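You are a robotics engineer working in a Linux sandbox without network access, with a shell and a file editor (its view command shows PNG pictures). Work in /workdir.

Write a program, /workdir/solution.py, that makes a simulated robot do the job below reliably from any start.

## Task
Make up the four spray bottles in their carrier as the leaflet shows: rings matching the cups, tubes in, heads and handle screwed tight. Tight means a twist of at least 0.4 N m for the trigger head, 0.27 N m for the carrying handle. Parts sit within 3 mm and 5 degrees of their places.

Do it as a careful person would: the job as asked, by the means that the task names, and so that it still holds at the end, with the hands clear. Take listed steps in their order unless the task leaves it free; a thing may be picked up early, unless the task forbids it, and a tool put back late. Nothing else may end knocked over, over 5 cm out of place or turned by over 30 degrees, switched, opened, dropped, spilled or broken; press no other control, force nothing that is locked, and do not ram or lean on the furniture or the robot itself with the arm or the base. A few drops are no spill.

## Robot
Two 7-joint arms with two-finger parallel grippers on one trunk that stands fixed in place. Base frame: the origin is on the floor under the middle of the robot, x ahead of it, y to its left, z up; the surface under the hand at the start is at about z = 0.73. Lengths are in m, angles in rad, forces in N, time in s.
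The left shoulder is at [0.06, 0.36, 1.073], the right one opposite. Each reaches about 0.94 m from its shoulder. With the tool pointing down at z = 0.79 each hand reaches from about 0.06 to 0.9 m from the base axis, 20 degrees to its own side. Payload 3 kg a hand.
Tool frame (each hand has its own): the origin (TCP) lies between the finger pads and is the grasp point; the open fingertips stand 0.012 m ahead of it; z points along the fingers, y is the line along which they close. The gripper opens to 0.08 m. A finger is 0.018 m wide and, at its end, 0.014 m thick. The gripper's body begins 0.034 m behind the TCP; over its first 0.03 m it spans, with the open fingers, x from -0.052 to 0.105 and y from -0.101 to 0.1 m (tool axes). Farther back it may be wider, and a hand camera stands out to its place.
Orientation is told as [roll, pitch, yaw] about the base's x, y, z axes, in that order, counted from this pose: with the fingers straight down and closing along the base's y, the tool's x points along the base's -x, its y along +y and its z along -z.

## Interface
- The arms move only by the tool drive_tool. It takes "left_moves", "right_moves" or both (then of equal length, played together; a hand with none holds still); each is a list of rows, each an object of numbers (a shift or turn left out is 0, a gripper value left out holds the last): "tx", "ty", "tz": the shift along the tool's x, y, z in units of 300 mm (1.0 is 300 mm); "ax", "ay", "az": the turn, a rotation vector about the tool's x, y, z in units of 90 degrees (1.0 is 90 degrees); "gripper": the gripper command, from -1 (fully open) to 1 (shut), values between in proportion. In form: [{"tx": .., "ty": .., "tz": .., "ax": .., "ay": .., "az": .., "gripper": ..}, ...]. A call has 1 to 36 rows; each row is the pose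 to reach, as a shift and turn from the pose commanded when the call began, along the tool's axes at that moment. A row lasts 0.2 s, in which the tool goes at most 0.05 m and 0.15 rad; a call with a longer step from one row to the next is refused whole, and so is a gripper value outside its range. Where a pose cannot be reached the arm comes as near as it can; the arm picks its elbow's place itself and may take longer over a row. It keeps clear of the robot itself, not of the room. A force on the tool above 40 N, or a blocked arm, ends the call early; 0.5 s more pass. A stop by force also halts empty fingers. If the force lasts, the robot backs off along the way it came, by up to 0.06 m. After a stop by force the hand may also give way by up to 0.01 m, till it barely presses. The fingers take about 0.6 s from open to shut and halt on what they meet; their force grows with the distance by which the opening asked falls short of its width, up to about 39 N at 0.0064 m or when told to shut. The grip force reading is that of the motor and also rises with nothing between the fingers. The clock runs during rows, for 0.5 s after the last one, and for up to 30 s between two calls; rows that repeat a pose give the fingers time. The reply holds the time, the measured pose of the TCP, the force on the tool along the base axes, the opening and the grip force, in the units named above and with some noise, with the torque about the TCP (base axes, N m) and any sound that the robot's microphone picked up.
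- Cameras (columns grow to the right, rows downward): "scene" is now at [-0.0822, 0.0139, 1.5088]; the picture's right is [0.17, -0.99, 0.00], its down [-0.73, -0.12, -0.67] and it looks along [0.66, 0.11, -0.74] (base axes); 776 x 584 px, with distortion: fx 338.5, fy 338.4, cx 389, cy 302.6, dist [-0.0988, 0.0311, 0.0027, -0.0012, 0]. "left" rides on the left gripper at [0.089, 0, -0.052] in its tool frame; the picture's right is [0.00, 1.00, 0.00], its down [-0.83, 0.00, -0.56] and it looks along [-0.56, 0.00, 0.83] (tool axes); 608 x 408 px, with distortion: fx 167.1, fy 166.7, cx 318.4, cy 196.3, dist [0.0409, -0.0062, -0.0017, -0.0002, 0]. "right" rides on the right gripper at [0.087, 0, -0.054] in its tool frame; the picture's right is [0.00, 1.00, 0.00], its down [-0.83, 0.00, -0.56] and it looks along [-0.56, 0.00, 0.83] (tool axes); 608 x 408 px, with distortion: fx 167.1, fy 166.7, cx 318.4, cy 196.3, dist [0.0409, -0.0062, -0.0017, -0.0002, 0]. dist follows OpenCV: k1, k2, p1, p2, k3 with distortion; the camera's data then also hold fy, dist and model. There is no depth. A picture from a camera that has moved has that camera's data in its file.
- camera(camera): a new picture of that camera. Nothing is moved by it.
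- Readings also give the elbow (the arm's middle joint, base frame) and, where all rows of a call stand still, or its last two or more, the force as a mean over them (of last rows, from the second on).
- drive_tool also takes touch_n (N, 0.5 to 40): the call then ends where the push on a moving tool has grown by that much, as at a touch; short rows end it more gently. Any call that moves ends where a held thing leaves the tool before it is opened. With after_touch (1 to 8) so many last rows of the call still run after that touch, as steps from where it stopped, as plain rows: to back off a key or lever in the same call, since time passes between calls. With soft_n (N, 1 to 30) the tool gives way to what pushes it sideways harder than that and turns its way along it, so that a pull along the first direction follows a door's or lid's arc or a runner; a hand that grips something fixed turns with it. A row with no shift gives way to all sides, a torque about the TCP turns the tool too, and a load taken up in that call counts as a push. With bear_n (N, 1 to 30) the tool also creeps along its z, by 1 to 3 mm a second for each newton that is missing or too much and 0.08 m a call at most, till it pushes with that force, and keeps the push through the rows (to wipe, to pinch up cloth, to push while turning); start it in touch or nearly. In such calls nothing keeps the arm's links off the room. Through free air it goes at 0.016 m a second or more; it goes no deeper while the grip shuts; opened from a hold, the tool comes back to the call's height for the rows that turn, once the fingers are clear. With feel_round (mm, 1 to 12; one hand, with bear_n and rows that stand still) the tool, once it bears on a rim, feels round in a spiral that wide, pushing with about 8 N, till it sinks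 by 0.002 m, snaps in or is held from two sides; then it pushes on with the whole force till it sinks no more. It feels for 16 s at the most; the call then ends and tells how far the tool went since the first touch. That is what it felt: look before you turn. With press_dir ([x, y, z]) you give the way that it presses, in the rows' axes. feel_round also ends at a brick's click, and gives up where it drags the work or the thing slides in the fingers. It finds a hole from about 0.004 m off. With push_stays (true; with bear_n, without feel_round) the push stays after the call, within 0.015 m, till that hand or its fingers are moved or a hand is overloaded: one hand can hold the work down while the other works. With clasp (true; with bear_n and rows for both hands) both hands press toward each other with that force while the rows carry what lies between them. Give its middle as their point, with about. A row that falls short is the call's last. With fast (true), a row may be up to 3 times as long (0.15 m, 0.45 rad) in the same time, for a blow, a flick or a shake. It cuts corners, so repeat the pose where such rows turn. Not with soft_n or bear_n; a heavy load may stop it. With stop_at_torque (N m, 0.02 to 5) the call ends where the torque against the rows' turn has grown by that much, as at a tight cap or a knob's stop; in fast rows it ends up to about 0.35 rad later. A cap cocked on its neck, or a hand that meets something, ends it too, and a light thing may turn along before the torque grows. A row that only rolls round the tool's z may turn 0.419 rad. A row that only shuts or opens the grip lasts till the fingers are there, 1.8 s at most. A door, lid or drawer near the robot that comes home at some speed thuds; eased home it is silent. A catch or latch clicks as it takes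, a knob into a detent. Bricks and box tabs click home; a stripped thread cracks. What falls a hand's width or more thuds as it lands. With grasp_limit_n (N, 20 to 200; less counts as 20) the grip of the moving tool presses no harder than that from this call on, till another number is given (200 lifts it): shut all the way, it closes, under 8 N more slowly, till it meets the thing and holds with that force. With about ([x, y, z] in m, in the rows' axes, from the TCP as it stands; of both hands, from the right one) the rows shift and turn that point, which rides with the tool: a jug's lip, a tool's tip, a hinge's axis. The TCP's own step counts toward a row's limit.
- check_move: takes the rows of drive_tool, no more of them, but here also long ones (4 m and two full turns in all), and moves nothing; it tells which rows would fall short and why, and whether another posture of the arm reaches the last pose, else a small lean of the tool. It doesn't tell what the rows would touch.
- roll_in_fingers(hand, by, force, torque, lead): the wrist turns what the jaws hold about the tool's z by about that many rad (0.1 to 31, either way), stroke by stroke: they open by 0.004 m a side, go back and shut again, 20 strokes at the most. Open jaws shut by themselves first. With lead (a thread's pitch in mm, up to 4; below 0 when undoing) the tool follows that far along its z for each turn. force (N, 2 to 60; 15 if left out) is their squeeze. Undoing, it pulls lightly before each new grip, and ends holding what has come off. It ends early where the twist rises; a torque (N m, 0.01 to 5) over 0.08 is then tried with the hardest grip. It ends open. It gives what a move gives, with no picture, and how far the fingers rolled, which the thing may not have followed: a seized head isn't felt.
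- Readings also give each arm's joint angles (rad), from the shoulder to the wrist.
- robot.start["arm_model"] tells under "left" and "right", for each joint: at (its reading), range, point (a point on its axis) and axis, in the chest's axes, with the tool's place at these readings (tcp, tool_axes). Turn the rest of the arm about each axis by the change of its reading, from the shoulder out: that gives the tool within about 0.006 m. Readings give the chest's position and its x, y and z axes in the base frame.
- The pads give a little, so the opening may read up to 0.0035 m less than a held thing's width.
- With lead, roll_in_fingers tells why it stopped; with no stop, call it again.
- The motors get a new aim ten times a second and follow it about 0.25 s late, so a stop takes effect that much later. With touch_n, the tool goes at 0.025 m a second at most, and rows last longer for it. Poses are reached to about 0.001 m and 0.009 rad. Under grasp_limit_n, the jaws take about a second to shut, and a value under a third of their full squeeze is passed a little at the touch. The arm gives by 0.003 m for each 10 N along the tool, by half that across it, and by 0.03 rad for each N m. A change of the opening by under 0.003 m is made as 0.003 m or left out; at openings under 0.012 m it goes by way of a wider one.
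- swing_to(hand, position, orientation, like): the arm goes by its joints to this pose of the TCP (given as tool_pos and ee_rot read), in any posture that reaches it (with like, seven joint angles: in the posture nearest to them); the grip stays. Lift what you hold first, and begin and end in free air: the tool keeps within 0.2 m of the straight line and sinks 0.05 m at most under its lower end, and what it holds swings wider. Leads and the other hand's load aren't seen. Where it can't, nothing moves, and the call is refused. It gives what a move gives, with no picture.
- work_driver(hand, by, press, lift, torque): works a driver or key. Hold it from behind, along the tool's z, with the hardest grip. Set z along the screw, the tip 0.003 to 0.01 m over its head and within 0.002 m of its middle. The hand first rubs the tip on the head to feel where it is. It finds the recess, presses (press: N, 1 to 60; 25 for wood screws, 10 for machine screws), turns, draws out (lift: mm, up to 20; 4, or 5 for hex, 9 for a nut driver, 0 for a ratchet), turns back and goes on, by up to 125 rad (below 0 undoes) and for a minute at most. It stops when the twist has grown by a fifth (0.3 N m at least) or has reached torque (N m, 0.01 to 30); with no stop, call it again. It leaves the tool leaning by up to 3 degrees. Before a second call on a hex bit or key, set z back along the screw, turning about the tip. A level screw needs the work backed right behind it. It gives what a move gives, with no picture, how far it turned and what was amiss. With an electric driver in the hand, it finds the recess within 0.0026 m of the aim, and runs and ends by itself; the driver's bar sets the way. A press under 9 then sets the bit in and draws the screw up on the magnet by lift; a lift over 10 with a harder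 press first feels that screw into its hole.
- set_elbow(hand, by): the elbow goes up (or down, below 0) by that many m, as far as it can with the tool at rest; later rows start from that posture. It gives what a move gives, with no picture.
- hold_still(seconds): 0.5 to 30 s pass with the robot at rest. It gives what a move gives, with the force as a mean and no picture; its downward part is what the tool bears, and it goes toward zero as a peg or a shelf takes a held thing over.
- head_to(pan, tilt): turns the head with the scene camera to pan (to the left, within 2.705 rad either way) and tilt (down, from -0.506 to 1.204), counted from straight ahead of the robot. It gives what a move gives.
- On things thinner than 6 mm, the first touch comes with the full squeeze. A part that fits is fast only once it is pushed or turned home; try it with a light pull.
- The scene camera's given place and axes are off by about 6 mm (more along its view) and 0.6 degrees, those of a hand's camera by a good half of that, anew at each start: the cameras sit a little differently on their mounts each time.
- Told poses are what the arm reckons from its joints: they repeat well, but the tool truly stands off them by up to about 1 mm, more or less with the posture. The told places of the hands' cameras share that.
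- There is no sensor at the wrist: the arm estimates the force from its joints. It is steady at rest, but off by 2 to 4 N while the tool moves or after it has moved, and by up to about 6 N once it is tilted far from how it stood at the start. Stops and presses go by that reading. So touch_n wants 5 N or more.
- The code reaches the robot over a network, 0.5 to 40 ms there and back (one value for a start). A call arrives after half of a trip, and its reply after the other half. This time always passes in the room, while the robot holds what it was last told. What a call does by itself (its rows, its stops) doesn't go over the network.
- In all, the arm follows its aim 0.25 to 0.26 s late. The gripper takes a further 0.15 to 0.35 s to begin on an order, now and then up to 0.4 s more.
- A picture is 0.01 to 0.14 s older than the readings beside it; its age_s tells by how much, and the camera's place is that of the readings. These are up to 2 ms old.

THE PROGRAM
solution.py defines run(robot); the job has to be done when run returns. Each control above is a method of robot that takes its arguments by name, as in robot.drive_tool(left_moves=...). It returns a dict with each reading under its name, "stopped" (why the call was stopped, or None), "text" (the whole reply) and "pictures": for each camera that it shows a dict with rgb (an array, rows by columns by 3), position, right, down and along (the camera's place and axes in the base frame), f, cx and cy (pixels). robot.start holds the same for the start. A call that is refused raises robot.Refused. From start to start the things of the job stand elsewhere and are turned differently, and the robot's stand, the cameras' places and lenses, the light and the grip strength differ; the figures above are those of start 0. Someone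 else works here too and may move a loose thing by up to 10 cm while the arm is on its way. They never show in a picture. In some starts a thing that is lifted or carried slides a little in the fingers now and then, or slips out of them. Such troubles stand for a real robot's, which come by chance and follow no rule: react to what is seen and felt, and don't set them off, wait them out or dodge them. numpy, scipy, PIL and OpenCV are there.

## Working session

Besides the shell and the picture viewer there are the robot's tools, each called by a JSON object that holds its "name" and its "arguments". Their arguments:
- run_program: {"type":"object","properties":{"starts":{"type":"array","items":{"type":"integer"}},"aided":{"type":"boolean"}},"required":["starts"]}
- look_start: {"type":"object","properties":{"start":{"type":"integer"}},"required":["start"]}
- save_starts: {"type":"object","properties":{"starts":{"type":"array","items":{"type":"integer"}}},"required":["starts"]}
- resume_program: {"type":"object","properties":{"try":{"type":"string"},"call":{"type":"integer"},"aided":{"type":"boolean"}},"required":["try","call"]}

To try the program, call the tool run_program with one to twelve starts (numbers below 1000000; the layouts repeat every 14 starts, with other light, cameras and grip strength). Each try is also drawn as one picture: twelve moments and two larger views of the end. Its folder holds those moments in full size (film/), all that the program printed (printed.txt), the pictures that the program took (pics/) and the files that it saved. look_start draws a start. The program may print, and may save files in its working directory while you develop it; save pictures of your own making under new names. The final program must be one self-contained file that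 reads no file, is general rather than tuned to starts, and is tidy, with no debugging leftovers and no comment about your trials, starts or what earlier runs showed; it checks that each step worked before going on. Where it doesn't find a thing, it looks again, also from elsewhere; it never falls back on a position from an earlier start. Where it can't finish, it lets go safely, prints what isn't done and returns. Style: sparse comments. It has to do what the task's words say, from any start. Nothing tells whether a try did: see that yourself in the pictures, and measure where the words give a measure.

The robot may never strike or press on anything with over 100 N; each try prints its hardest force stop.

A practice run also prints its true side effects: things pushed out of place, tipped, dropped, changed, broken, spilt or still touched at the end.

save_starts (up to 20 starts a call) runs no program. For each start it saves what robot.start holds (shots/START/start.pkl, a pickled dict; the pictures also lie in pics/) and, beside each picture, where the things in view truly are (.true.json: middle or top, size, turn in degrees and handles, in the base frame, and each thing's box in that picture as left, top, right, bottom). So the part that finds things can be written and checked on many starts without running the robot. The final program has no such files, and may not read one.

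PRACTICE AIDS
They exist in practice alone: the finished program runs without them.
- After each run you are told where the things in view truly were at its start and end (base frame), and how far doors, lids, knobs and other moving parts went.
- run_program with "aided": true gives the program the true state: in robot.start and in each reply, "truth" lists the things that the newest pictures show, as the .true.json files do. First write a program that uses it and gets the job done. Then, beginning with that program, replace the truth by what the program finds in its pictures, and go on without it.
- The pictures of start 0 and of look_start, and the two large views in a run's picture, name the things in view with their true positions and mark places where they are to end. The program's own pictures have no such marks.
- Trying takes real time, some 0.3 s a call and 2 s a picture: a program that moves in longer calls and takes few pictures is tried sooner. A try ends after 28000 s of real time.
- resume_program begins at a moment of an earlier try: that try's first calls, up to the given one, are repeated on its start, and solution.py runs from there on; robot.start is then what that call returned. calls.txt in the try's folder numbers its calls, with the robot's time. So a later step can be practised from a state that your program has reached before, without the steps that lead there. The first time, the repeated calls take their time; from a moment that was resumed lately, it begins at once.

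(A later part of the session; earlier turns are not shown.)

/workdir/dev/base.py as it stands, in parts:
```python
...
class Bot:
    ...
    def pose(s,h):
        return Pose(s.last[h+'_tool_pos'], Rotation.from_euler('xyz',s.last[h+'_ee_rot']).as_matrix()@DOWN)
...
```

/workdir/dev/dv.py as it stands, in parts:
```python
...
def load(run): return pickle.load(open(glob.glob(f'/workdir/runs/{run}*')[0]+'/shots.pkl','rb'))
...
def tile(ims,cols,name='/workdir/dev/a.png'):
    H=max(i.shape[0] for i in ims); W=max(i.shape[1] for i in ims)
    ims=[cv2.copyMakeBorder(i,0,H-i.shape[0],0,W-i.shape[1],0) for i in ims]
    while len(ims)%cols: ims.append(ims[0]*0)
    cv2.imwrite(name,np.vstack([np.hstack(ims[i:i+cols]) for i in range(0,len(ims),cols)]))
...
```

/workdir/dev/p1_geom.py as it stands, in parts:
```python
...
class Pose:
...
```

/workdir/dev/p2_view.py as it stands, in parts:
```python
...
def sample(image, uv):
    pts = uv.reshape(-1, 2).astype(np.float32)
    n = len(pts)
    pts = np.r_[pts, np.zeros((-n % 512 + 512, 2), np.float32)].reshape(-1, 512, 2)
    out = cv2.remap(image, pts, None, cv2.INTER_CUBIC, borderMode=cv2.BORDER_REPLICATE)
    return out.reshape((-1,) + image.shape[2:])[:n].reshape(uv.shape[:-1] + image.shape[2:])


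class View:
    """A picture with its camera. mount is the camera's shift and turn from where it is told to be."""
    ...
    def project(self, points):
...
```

```bash
cd /workdir; ls; ls dev runs; cat dev/p1_geom.py; cat dev/p2_view.py
```

```text
dev
pics
runs
shots
solution.py
start0
dev:
a.png
b.png
base.py
dv.py
e1.py
fix1.npy
fix2.npy
head.npy
heads1.pkl
m1.png
mont.py
p1_geom.py
p2_view.py
show.py
t1.py
t2.py
t3.py
t4.py
t5.py
t6.py
things.txt
vis.py

runs:
002_start1
003_start1
004_start1
005_start1
006_start1
007_start1
008_start1
009_start1
010_start1
011_start1
012_start1
import cv2
import numpy as np
from scipy.spatial import ConvexHull
from scipy.spatial.transform import Rotation

DEG = np.pi / 180
X, Y, Z = np.eye(3)
DOWN = np.diag([-1.0, 1.0, -1.0])


def vec(*a):
    return np.array(a, float)


def norm(v):
    return float(np.linalg.norm(v))


def unit(v):
    v = np.asarray(v, float)
    return v / (np.linalg.norm(v, axis=-1, keepdims=True) + 1e-12)


def flat(v):
    return vec(v[0], v[1], 0)


def level(p, z):
    return vec(p[0], p[1], z)


def wrap(a):
    return (a + np.pi) % (2 * np.pi) - np.pi


def rot(v):
    return cv2.Rodrigues(np.asarray(v, float))[0]


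def rotvec(R):
    return Rotation.from_matrix(R).as_rotvec()


def angle(a, b):
    return float(np.arccos(np.clip(unit(a) @ unit(b), -1, 1)))


def heading(a):
    return vec(np.cos(a), np.sin(a), 0)


def bearing(v):
    return float(np.arctan2(v[1], v[0]))


def align(a, b):
    """The shortest turn that takes direction a to direction b."""
    return rot(unit(np.cross(a, b)) * angle(a, b))


def axes(z, y):
    """Axes with the given z, and y as near to the given one as may be."""
    z = unit(z)
    x = unit(np.cross(y, z))
    return np.c_[x, np.cross(z, x), z]


class Pose:
    def __init__(self, p=(0, 0, 0), R=np.eye(3)):
        self.p, self.R = np.array(p, float), np.array(R, float)

    def __mul__(self, other):
        return Pose(self.p + self.R @ other.p, self.R @ other.R)

    def __call__(self, points):
        return np.asarray(points) @ self.R.T + self.p

    def inv(self):
        return Pose(-self.R.T @ self.p, self.R.T)

    def shifted(self, d):
        return Pose(self.p + d, self.R)

    def turned(self, w, about=None):
        about = self.p if about is None else about
        return Pose(about + rot(w) @ (self.p - about), rot(w) @ self.R)

    def toward(self, other, share):
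        return Pose(self.p + share * (other.p - self.p), rot(share * rotvec(other.R @ self.R.T)) @ self.R)

    @property
    def z(self):
        return self.R[:, 2]


def circle(r, z, n=32):
    a = np.arange(n) * 2 * np.pi / n
    return np.c_[r * np.cos(a), r * np.sin(a), np.full(n, z)]


def box(x, y, z):
    return np.array([[a, b, c] for a in x for b in y for c in z], float)


class Solid:
    """A convex piece of a part; bore is (radius, low z, high z) of a hole along z."""

    def __init__(self, verts, colour=None, bore=None):
        self.verts, self.colour, self.bore = np.asarray(verts, float), colour, bore
        hull = ConvexHull(self.verts)
        self.faces = hull.equations
        self.planes = self.faces[np.unique(self.faces.round(5), axis=0, return_index=True)[1]]
        self.edges = np.array([(i, j, *np.delete(tri, k)) for i, tri in enumerate(hull.simplices)
                               for k, j in enumerate(hull.neighbors[i]) if i < j])
        self.middle = self.verts.mean(0)
        self.radius = np.linalg.norm(self.verts - self.middle, axis=1).max()

    def through_bore(self, eye, points):
        r, lo, hi = self.bore
        d = points - eye
        return np.all([np.hypot(*(eye + d * ((z - eye[2]) / (d[:, 2:] + 1e-12)))[:, :2].T) < r for z in (lo, hi)], 0)

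    def entry(self, eye, points):
        """Where the rays from eye enter the solid (1 is at the point), inf where they miss."""
        a = self.planes[:, :3] @ eye + self.planes[:, 3]
        b = (points - eye) @ self.planes[:, :3].T
        t = -a / np.where(abs(b) < 1e-12, 1e-12, b)
        first, last = np.where(b < 0, t, 0).max(1), np.where(b >= 0, t, np.inf).min(1)
        hit = first < last
        if self.bore:
            hit &= ~self.through_bore(eye, points)
        return np.where(hit, first, np.inf)

    def outline(self, eye, step):
        """Points of the outline seen from eye, with their tangents and outward directions."""
        front = self.faces[:, :3] @ eye + self.faces[:, 3] > 0
        e = self.edges[front[self.edges[:, 0]] != front[self.edges[:, 1]]]
        a, d = self.verts[e[:, 2]], self.verts[e[:, 3]] - self.verts[e[:, 2]]
        ends = np.r_[0, np.cumsum(np.linalg.norm(np.cross(d, unit(a - eye)), axis=1))]
        s = np.arange(step / 2, ends[-1], step)
        i = np.searchsorted(ends, s) - 1
        P, T = a[i] + d[i] * ((s - ends[i]) / np.diff(ends)[i])[:, None], unit(d[i])
        N = unit(np.cross(T, P - eye))
        N *= np.sign(np.sum(N * (P - self.middle), 1))[:, None]
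        if self.bore:
            r, lo, hi = self.bore
            n = max(8, int(2 * np.pi * r / step))
            Q, inward = np.r_[circle(r, lo, n), circle(r, hi, n)], -np.tile(circle(1, 0, n), (2, 1))
            seen = self.through_bore(eye, Q + 3e-4 * inward)
            P, T, N = np.r_[P, Q[seen]], np.r_[T, np.cross(inward[seen], Z)], np.r_[N, inward[seen]]
        return P, T, N

    def distance(self, points):
        """A lower bound of the distance from outside; negative within."""
        return (points @ self.planes[:, :3].T + self.planes[:, 3]).max(1)


def lathe(profile, colour=None, bore=None, n=32):
    return Solid(np.vstack([circle(r, z, n) for r, z in profile]), colour, bore)


def tube(r, lo, hi, colour=None, inner=None, n=32):
    return lathe([(r, lo), (r, hi)], colour, inner and (inner, lo, hi), n)


def ramp(v, lo, hi):
    return np.clip((v - lo) / (hi - lo), 0, 1)


def sample(image, uv):
    pts = uv.reshape(-1, 2).astype(np.float32)
    n = len(pts)
    pts = np.r_[pts, np.zeros((-n % 512 + 512, 2), np.float32)].reshape(-1, 512, 2)
    out = cv2.remap(image, pts, None, cv2.INTER_CUBIC, borderMode=cv2.BORDER_REPLICATE)
    return out.reshape((-1,) + image.shape[2:])[:n].reshape(uv.shape[:-1] + image.shape[2:])


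class View:
    """A picture with its camera. mount is the camera's shift and turn from where it is told to be."""

    def __init__(self, pic, mount=np.zeros(6), blockers=(), cast=np.ones(3)):
        self.rgb = pic['rgb'].astype(np.float32) / np.float32(cast)
        self.told = Pose(pic['position'], Rotation.from_matrix(np.c_[pic['right'], pic['down'], pic['along']]).as_matrix())
        self.f, self.centre = vec(pic['f'], pic.get('fy', pic['f'])), vec(pic['cx'], pic['cy'])
        self.dist = np.array(pic.get('dist', np.zeros(5)), float)
        self.mount, self.blockers, self.maps = mount, blockers, {}
        self.size = vec(self.rgb.shape[1], self.rgb.shape[0])

    @property
    def pose(self):
        return self.told * Pose(self.mount[:3], rot(self.mount[3:]))

    def project(self, points):
        q = self.pose.inv()(points)
        x, y = np.moveaxis(q[..., :2] / np.maximum(q[..., 2:], 1e-3), -1, 0)
        r2 = np.minimum(x * x + y * y, 6)
        k1, k2, p1, p2, k3 = self.dist
        g = 1 + r2 * (k1 + r2 * (k2 + r2 * k3))
        return np.stack([x * g + 2 * p1 * x * y + p2 * (r2 + 2 * x * x),
                         y * g + p1 * (r2 + 2 * y * y) + 2 * p2 * x * y], -1) * self.f + self.centre

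    def rays(self, uv):
        K = np.array([[self.f[0], 0, self.centre[0]], [0, self.f[1], self.centre[1]], [0, 0, 1]])
        q = cv2.undistortPointsIter(np.reshape(uv, (-1, 1, 2)).astype(float), K, self.dist, None, None, (3, 20, 1e-6))[:, 0]
        return (np.c_[q, np.ones(len(q))] @ self.pose.R.T).reshape(np.shape(uv)[:-1] + (3,))

    def at_height(self, uv, z):
        d, eye = self.rays(uv), self.pose.p
        return eye + d * ((z - eye[2]) / np.minimum(d[..., 2:], -1e-3))

    def shows(self, points, margin=3):
        """Which points lie in the picture with nothing of the hand in front."""
        uv = self.project(points)
        ok = np.all((uv > margin) & (uv < self.size - 1 - margin), 1) & ((points - self.pose.p) @ self.pose.z > 0.01)
        return ok & ~hidden(self.pose.p, points, self.blockers)

    def share(self, colour):
        """For each pixel, from 0 to 1, how well it fits the colour."""
        if 'a' not in self.maps:
            r, g, b = np.moveaxis(np.log(cv2.GaussianBlur(self.rgb, (0, 0), 0.6) + 4), -1, 0)
            self.maps.update(a=r - g, b=b - g, light=g)
        if colour not in self.maps:
            a, b, light = self.maps['a'], self.maps['b'], self.maps['light']
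            rule = {'red': lambda: ramp(a + 0.5 * b, 0.25, 0.55),
                    'yellow': lambda: ramp(-b - 1.2 * a, 0.3, 0.65) * ramp(a, -0.15, 0.0) * ramp(a, 0.55, 0.42),
                    'green': lambda: ramp(-a, 0.15, 0.45) * ramp(-b, 0.05, 0.25),
                    'blue': lambda: ramp(b, 0.15, 0.4),
                    'white': lambda: ramp(a - 0.5 * b, 0.22, 0.1) * ramp(a, -0.3, -0.15) * ramp(abs(b), 0.35, 0.2) * ramp(light, 3.3, 3.7),
                    'black': lambda: ramp(light, 3.9, 3.4) * ramp(np.hypot(a, b), 0.45, 0.3)}[colour]
            self.maps[colour] = rule().astype(np.float32)
        return self.maps[colour]


def hidden(eye, points, things):
    out = np.zeros(len(points), bool)
    for pose, solids in things:
        back = pose.inv()
        e, q = back(eye), back(points)
        for s in solids:
            out |= s.entry(e, q) < 0.99
    return out


def contour(view, pose, solids, others=(), spacing=2.0):
    """The visible outline of a part: points in its frame, their pixels, outward normals there, and colours."""
    eye = pose.inv()(view.pose.p)
    found = []
    for s in solids:
        if s.colour is None:
            continue
        pixel = norm(s.middle - eye) / view.f[0]
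        P, T, N = s.outline(eye, spacing * pixel)
        beside = P + N * pixel
        ok = np.ones(len(P), bool)
        for o in solids:
            if o is not s:
                ok &= o.entry(eye, beside) > (1e9 if o.colour == s.colour else 1.0)
        found.append((P[ok], T[ok], N[ok], np.full(ok.sum(), s.colour)))
    P, T, N, colours = (np.concatenate(a) for a in zip(*found))
    ok = view.shows(pose(P)) & ~hidden(view.pose.p, pose(P), others)
    P, T, N, colours = P[ok], T[ok], N[ok], colours[ok]
    uv = view.project(pose(P))
    t = unit(view.project(pose(P + 1e-4 * T)) - uv)
    n = np.c_[t[:, 1], -t[:, 0]]
    n *= np.sign(np.sum(n * (view.project(pose(P + 1e-4 * N)) - uv), 1))[:, None]
    return P, uv, n, colours


def find_edges(view, uv, n, colours, reach):
    """For each outline point the offset along its normal to where its colour ends, and whether it does."""
    s = np.arange(-reach - 2.5, reach + 2.51, 0.5)
    line = uv[:, None] + s[:, None] * n[:, None]
    side = 0.7 * np.c_[-n[:, 1], n[:, 0]][:, None]
    rgb = (sample(view.rgb, line + side) + sample(view.rgb, line - side)) / 2
    slope = np.zeros(line.shape[:2])
    slope[:, 1:-1] = np.linalg.norm(rgb[:, 2:] - rgb[:, :-2], axis=2)
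    score = np.zeros(line.shape[:2])
    for colour in set(colours):
        rows = colours == colour
        if colour == 'any':
            score[rows, 5:-5] = ramp(slope[rows, 5:-5], 0, 15) + slope[rows, 5:-5] / 200
        else:
            m = sample(view.share(colour), line[rows])
            score[rows, 4:-4] = (m[:, :-8] + m[:, 2:-6] + m[:, 3:-5] - m[:, 5:-3] - m[:, 6:-2] - m[:, 8:]) / 3
    rows = np.arange(len(uv))
    i = np.argmax(score * (1 - 0.4 * (s / (reach + 1)) ** 2), 1)
    ok = score[rows, i] > 0.3
    near = np.clip(i[:, None] + np.arange(-2, 3), 2, len(s) - 3)
    i = near[rows, np.argmax(slope[rows[:, None], near], 1)]
    a, b, c = slope[rows, i - 1], slope[rows, i], slope[rows, i + 1]
    offset = s[i] + 0.5 * np.clip((a - c) / (2 * np.minimum(a - 2 * b + c, -1e-3)), -1, 1)
    return offset, ok & (abs(offset) <= reach + 0.5)


def fit(x, sigma, sights, reaches=(8, 5, 3, 2, 1.5), mean=None):
    """Fits parameters, with a prior, so that outlines meet edges.

    sights(x) lists (view, pose, solids, others). Returns the parameters, the share of the outline
    that lies on an edge, and the parameters' spread."""
    x, sigma = np.array(x, float), np.array(sigma, float)
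    mean = x.copy() if mean is None else mean
    agreement, spread = 0.0, sigma
    for reach in reaches:
        marks, total = [], 0
        for view, pose, solids, others in sights(x):
            P, uv, n, colours = contour(view, pose, solids, others)
            offset, ok = find_edges(view, uv, n, colours, reach)
            marks.append((P[ok], n[ok], (uv + offset[:, None] * n)[ok]))
            total += len(P)

        def misses(y):
            return np.concatenate([np.sum((s[0].project(s[1](P)) - edge) * n, 1) for s, (P, n, edge) in zip(sights(y), marks)])

        r = misses(x)
        if len(r) < 6:
            return x, 0.0, sigma
        J = np.stack([(misses(x + 1e-3 * sigma * e) - r) / 1e-3 for e in np.eye(len(x))], 1)
        step = np.zeros(len(x))
        for scale in np.geomspace(reach, max(0.4, reach / 4), 5):
            w = 1 / (1 + ((r + J @ step) / scale) ** 2) / (4 * max(0.4, reach / 4) ** 2)
            H = J.T @ (J * w[:, None]) + np.eye(len(x))
            step = -np.linalg.solve(H, J.T @ (w * r) + (x - mean) / sigma)
        x = x + step * sigma
        agreement = np.sum(abs(misses(x)) < 0.8) / total
        spread = sigma * np.sqrt(np.diag(np.linalg.inv(H)))
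    return x, float(agreement), spread
```

```bash
cd /workdir; cat dev/dv.py; cat dev/show.py; cat dev/base.py; cat dev/e1.py; cat dev/t1.py
```

```text
import os
os.environ['OMP_NUM_THREADS']='1'; os.environ['OPENBLAS_NUM_THREADS']='1'
import glob,pickle,json,time,sys
for f in sorted(glob.glob('/workdir/dev/p[0-9]*_*.py')): exec(compile(open(f).read(),f,'exec'))
np.set_printoptions(precision=4,suppress=True,linewidth=200)
CAR={0:(.65,.05),1:(.65,.05),2:(.6,.05),6:(.6,.05),3:(.75,-.05),4:(.65,0),5:(.7,0),7:(.55,.05),8:(.5,0),9:(.6,-.1),12:(.6,-.1),10:(.65,-.05),11:(.65,-.05),13:(.75,0)}
def load(run): return pickle.load(open(glob.glob(f'/workdir/runs/{run}*')[0]+'/shots.pkl','rb'))
def overlay(v,uv,sc=4,pad=12,flip=False,size=None,text=None):
    if not isinstance(uv,list): uv=[uv]
    a=np.vstack(uv)
    b=[max(0,int(a[:,0].min())-pad),max(0,int(a[:,1].min())-pad),min(int(v.size[0]),int(a[:,0].max())+pad),min(int(v.size[1]),int(a[:,1].max())+pad)] if len(a) else [0,0,608,408]
    if b[2]-b[0]<5 or b[3]-b[1]<5: b=[0,0,608,408]
    if size: sc=size/max(b[2]-b[0],b[3]-b[1])
    im=cv2.resize(np.clip(v.rgb[b[1]:b[3],b[0]:b[2],::-1]*1.25,0,255).astype(np.uint8),None,fx=sc,fy=sc,interpolation=cv2.INTER_CUBIC)
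    cols=[(0,255,255),(255,0,255),(255,255,0),(0,0,255)]
    for i,u in enumerate(uv):
        for q in np.clip((u-b[:2]+0.5)*sc-0.5,-999,9999): cv2.circle(im,(int(round(q[0]*16)),int(round(q[1]*16))),14,cols[i%4],-1,cv2.LINE_AA,4)
    im=im[::-1,::-1].copy() if flip else im
    if text: cv2.putText(im,text,(3,14),0,0.45,(0,255,255),1,cv2.LINE_AA)
    return im
def tile(ims,cols,name='/workdir/dev/a.png'):
    H=max(i.shape[0] for i in ims); W=max(i.shape[1] for i in ims)
    ims=[cv2.copyMakeBorder(i,0,H-i.shape[0],0,W-i.shape[1],0) for i in ims]
    while len(ims)%cols: ims.append(ims[0]*0)
    cv2.imwrite(name,np.vstack([np.hstack(ims[i:i+cols]) for i in range(0,len(ims),cols)]))
def fit_shape(x,sigma,sights,reaches,verbose=True):
    """like fit, but solids may depend on x: residual by nearest outline point"""
    x=np.array(x,float); sigma=np.array(sigma,float); mean=x.copy()
    for reach in reaches:
        marks=[]
        for view,pose,solids,others in sights(x):
            P,uv,n,col=contour(view,pose,solids,others); off,ok=find_edges(view,uv,n,col,reach)
            P=P[ok]
            # bind each point to the closest hull edge of its solid, or to a bore circle
            binds=[]
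            best=np.full(len(P),1e9); B=np.zeros((len(P),4))
            for k,s in enumerate(solids):
                a=s.verts[s.edges[:,2]]; d=s.verts[s.edges[:,3]]-a
                t=np.clip(np.einsum('pej,ej->pe',P[:,None]-a,d)/np.sum(d*d,1),0,1); dist=np.linalg.norm(a+t[...,None]*d-P[:,None],axis=2); j=dist.argmin(1) if len(P) else np.zeros(0,int); r=np.arange(len(P)); m=dist[r,j]<best
                best[m]=dist[r,j][m]; B[m]=np.c_[np.full(len(P),k),s.edges[j,2],s.edges[j,3],t[r,j]][m]
                if s.bore:
                    for w in (1,2):
                        dd=np.hypot(np.hypot(P[:,0],P[:,1])-s.bore[0],P[:,2]-s.bore[w]); m=dd<best; best[m]=dd[m]; B[m]=np.c_[np.full(len(P),k),np.full(len(P),-w),np.zeros(len(P)),np.arctan2(P[:,1],P[:,0])][m]
            marks.append((B,n[ok],(uv+off[:,None]*n)[ok]))
        def misses(y,split=False):
            out=[]
            for (view,pose,solids,_),(B,n,e) in zip(sights(y),marks):
                P=np.zeros((len(B),3))
                for k,s in enumerate(solids):
                    m=(B[:,0]==k)&(B[:,1]>=0); b=B[m]; P[m]=s.verts[b[:,1].astype(int)]*(1-b[:,3:])+s.verts[b[:,2].astype(int)]*b[:,3:]
                    for w in (1,2):
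                        m=(B[:,0]==k)&(B[:,1]==-w)
                        if m.any(): P[m]=np.c_[s.bore[0]*np.cos(B[m,3]),s.bore[0]*np.sin(B[m,3]),np.full(m.sum(),s.bore[w])]
                out.append(np.sum((view.project(pose(P))-e)*n,1))
            return out if split else np.concatenate(out)
        r=misses(x); J=np.stack([(misses(x+1e-3*sigma*e)-r)/1e-3 for e in np.eye(len(x))],1); step=np.zeros(len(x))
        for scale in np.geomspace(reach,max(.4,reach/4),5):
            w=1/(1+((r+J@step)/scale)**2)/(4*max(.4,reach/4)**2); H=J.T@(J*w[:,None])+np.eye(len(x)); step=-np.linalg.solve(H,J.T@(w*r)+(x-mean)/sigma)
        x=x+step*sigma; r=misses(x)
        if verbose: print(reach,len(r),'med',round(np.median(abs(r)),3),'in',round(np.mean(abs(r)<.8),2))
    sights(x)
    return x,sigma*np.sqrt(np.diag(np.linalg.inv(H))),misses(x,True),marks
import pickle,cv2,numpy as np,sys
# show.py run idx,idx,... [cols] [scale] [flip]
run=sys.argv[1]
import glob
d=glob.glob(f'runs/{run}*')[0]
sh=pickle.load(open(d+'/shots.pkl','rb'))
idx=range(len(sh)) if sys.argv[2]=='all' else [int(i) for i in sys.argv[2].split(',')]
cols=int(sys.argv[3]) if len(sys.argv)>3 else 2
sc=float(sys.argv[4]) if len(sys.argv)>4 else 1
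flip=len(sys.argv)>5 and sys.argv[5]=='1'
crop=[int(v) for v in sys.argv[6].split(',')] if len(sys.argv)>6 else None
ims=[]
for i in idx:
    im=np.ascontiguousarray(sh[i]['rgb'][:,:,::-1])
    if crop: im=im[crop[1]:crop[3],crop[0]:crop[2]]
    if flip and sh[i]['cam']!='scene': im=im[::-1,::-1]
    im=cv2.resize(im,None,fx=sc,fy=sc,interpolation=cv2.INTER_CUBIC)
    cv2.putText(im,f"{i} {sh[i].get('tag','')}",(5,18),0,0.55,(0,255,255),1,cv2.LINE_AA); ims.append(im)
H=max(i.shape[0] for i in ims); W=max(i.shape[1] for i in ims)
ims=[cv2.copyMakeBorder(i,0,H-i.shape[0],0,W-i.shape[1],0) for i in ims]
while len(ims)%cols: ims.append(ims[0]*0)
cv2.imwrite('dev/a.png',np.vstack([np.hstack(ims[i:i+cols]) for i in range(0,len(ims),cols)]))
import pickle,time
exec(open('/workdir/dev/p1_geom.py').read()); exec(open('/workdir/dev/p2_view.py').read())
np.set_printoptions(precision=4,suppress=True,linewidth=200)
def Rz(a): return rot([0,0,a*DEG])
def Ry(a): return rot([0,a*DEG,0])
def Rx(a): return rot([a*DEG,0,0])
def G(gap): return float(np.clip(1-gap/0.04,-1,1))
class Bot:
    def __init__(s,robot):
        s.r=robot; s.last=robot.start; s.shots=[]
    def pose(s,h):
        return Pose(s.last[h+'_tool_pos'], Rotation.from_euler('xyz',s.last[h+'_ee_rot']).as_matrix()@DOWN)
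    def do(s,name,**k):
        s.last=getattr(s.r,name)(**k); return s.last
    def say(s,h,tag=''):
        l=s.last; P=s.pose(h)
        extra=[x for x in l['text'].split('\n') if not x.startswith(('t:','left_','right_','chest','head pan','left joints','right joints','stops so'))]
        print(tag,h[0],P.p,np.round(np.array(l[h+'_ee_rot'])/DEG,1),'F',l[h+'_ft_force'],'T',l[h+'_torque'],'gap',l[h+'_finger_gap'],l[h+'_grip_force'],*[e[:150] for e in extra])
    def rel(s,h,d=(0,0,0),w=(0,0,0),n=None,grip=None,step=0.04,astep=0.13,hold=0,tool=False,**k):
        R=s.pose(h).R
        d=np.array(d,float); w=np.array(w,float)
        if not tool: d=R.T@d; w=R.T@w
        n=n or max(1,int(np.ceil(max(norm(d)/step,norm(w)/astep))))
        rows=[]
        for i in range(1,min(n,36)+1):
            row=dict(zip(('tx','ty','tz','ax','ay','az'),[float(v) for v in np.r_[d*i/n/0.3,w*i/n/(np.pi/2)]]))
            if grip is not None: row['gripper']=G(grip)
            rows.append(row)
        rows+=[rows[-1]]*min(hold,36-len(rows))
        r=s.do('drive_tool',**{h+'_moves':rows},**k); r['_n']=n; return r
    def move(s,h,p=None,R=None,fine=False,**k):
        T=s.pose(h); T=Pose(T.p if p is None else p,T.R if R is None else R)
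        for it in range(6):
            P=s.pose(h); r=s.rel(h,T.p-P.p,rotvec(T.R@P.R.T),**k)
            P=s.pose(h); e=norm(T.p-P.p); ea=norm(rotvec(T.R@P.R.T))
            if r['stopped'] or (r['_n']<=36 and (not fine or it>=2 or (e<0.0005 and ea<0.005))): break
        if e>0.004 or ea>0.03 or r['stopped']: print('move',h,'err',P.p-T.p,round(ea,3),r['stopped'])
        return r
    def grip(s,h,gap,**k): return s.rel(h,grip=gap,**k)
    def shot(s,c,tag=''):
        r=s.r.camera(camera=c); pic=dict(r['pictures'][c]); pic['tag']=tag; pic['cam']=c; pic['truth']=r.get('truth')
        if c!='scene': P=s.pose(c); pic['pose']=(P.p,P.R); pic['gap']=s.last[c+'_finger_gap']
        s.shots.append(pic); s.save(); return pic
    def truth(s,name,near):
        t=[x for x in s.last.get('truth',[]) if name in x['name']]
        if t: x=min(t,key=lambda x:norm(np.array(x['centre'])-near)); print('   truth',x['name'],x['centre'],x['yaw'],x['tilt']); return x
    def save(s):
        pickle.dump(s.shots,open('shots.pkl','wb'))
def run(robot):
    b=Bot(robot); L,R='left','right'
    b.move(L,[.45,.4,1.1],DOWN)
    for yaw in (0,45,90,180):
        b.move(R,[.55,-.1,1.12],Rz(yaw)@DOWN,grip=.08 if yaw<100 else 0.03,fine=True)
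        for z in (1.10,1.19):
            Rl=Rz(-90)@Ry(-56)@DOWN
            b.move(L,vec(.55,.17,z)-Rl@[.087,0,-.053],Rl,grip=0.08,fine=True); p=b.shot(L,f'{yaw}'); P=b.pose(R); p['other']=(P.p,P.R); p['q']=b.last['right_joint angles']
    b.shot('scene')
from dv import *
sh=load('006')+load('005')[:3]
gaps=[.08,.08,.04,.04,0,0,.08]*2+[0]*3
M={'left':np.zeros(6),'right':np.zeros(6)}
BL=[Solid(box((-.012,.012),(-.075,.075),(-.04,.014))),Solid(box((-.03,.035),(-.11,.11),(-.1,-.032)))]
V=[View(p,M[p['cam']],[(Pose(*p['pose']),BL)]) for p in sh]
W=[View(p,M[p['cam']]) for p in sh]
CUP={'blue':(1,1),'green':(1,-1),'red':(-1,1),'yellow':(-1,-1)}
def sights(x):
    M['right'][:]=x[9:15]; M['left'][:]=x[15:21]
    cx,cy,yaw,dx,dy,zt,ro,ri,zb=x[:9]; C=Pose([cx,cy,0],rot([0,0,yaw]))
    cups={k:(C*Pose([sx*dx,sy*dy,0]),[tube(ro,zb,zt,k,ri)]) for k,(sx,sy) in CUP.items()}
    w,y0,y1,z0,z1=x[21:]
    pads=[(v,Pose(*p['pose']),[Solid(box((-w,w),(s*(g/2+y0),s*(g/2+y1)),(z0,z1)),'black') for s in (1,-1)],[]) for v,p,g in zip(W,sh,gaps)]
    return [(v,*cups[k],[cups[j] for j in CUP if j!=k]) for v in V for k in CUP]+pads
x=np.r_[0.64,0.055,0,0.0525,0.0525,0.787,0.032,0.0287,0.748,np.load('fix1.npy'),.0085,.001,.009,-.008,.009]
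sg=np.r_[.01,.01,.05,[.005]*6,np.tile([.003]*3+[.006]*3,2),[.002]*5]
x,sp,r,mk=fit_shape(x,sg,sights,[5,4,3,2,1.5,1.5])
print(x[:9],'\n',x[9:]*1000,'\n',sp*1000)
print([round(np.median(abs(a)),2) for a in r[-17:]])
for j in (0,7):
    v=V[j]; T=Pose(*sh[j]['pose']).inv()*v.pose; print('\n',T.p,T.z,T.R[:,0])
np.save('fix2.npy',x[9:21]); S=sights(x)
tile([overlay(W[j],contour(*S[68+j])[1],sc=4) for j in (0,7,2,9,4,11)],2)
```

```bash
cd /workdir; python dev/show.py 012 0,1,2,3,4,5,6,7 3 1.3 1 130,30,510,340
```

```text
(no output)
```

View /workdir/dev/a.png

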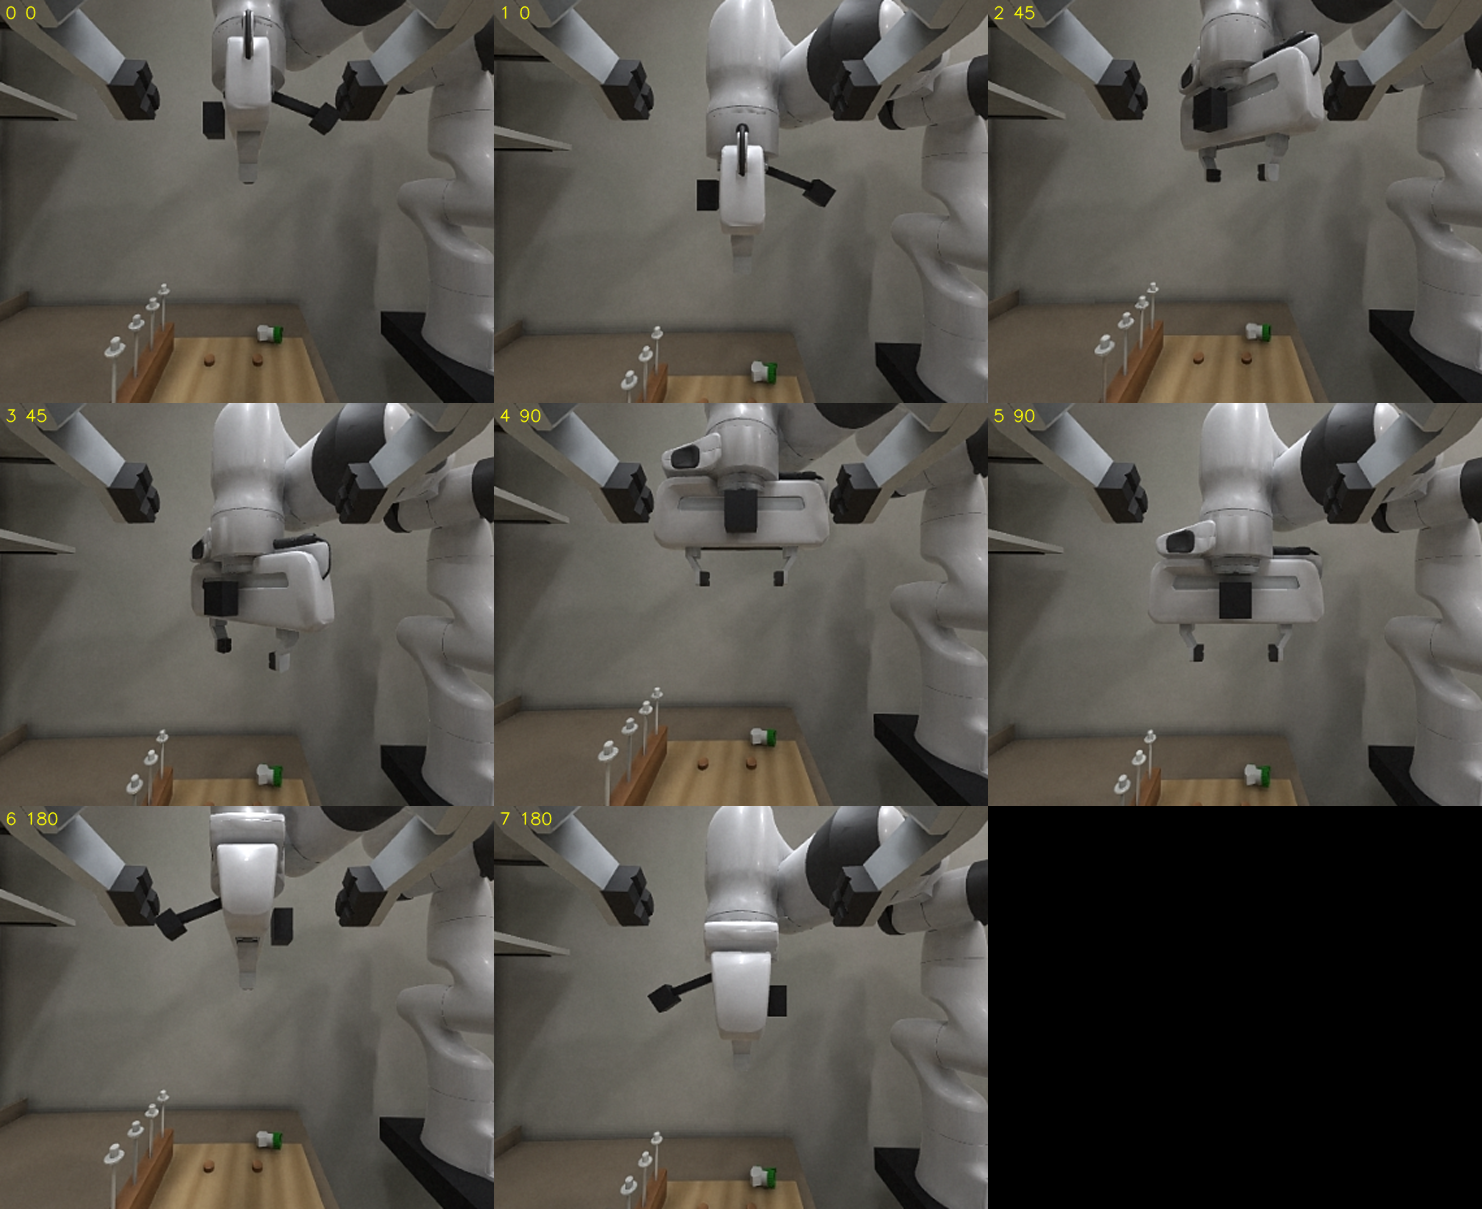

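```bash
cd /workdir/dev; cat > t7.py <<'E'
from dv import *
sh=load('012'); f=np.load('fix2.npy')
ims=[]
for i,ax in ((1,0),(7,0),(5,1)):
    v=View(sh[i],f[6:]); T=Pose(*sh[i]['other'])
    s=2200; a=np.arange(-.13,.13,1/s); z=np.arange(-.26,.03,1/s)
    P=np.zeros((len(z),len(a),3)); P[...,ax]=a[None]; P[...,2]=z[:,None]
    im=np.clip(sample(v.rgb,v.project(T(P)))*1.4,0,255).astype(np.uint8)[...,::-1].copy()
    for g in np.arange(-.12,.121,.02):
        u=int((g+.13)*s); cv2.line(im,(u,0),(u,im.shape[0]),(0,200,200) if abs(g)>1e-6 else (0,0,255),1); cv2.putText(im,f'{g*1000:.0f}',(u+1,12),0,.35,(0,255,255))
    for g in np.arange(-.26,.03,.02):
        u=int((g+.26)*s); cv2.line(im,(0,u),(im.shape[1],u),(0,200,200) if abs(g)>1e-6 else (0,0,255),1); cv2.putText(im,f'{g*1000:.0f}',(1,u-1),0,.35,(0,255,255))
    ims.append(im); print(T.inv()(v.pose.p))
tile(ims,3)
E
python t7.py
```

```text
[ 0.0018  0.268  -0.073 ]
[-0.0021 -0.2672 -0.0725]
[-0.266   0.0034 -0.0742]
```

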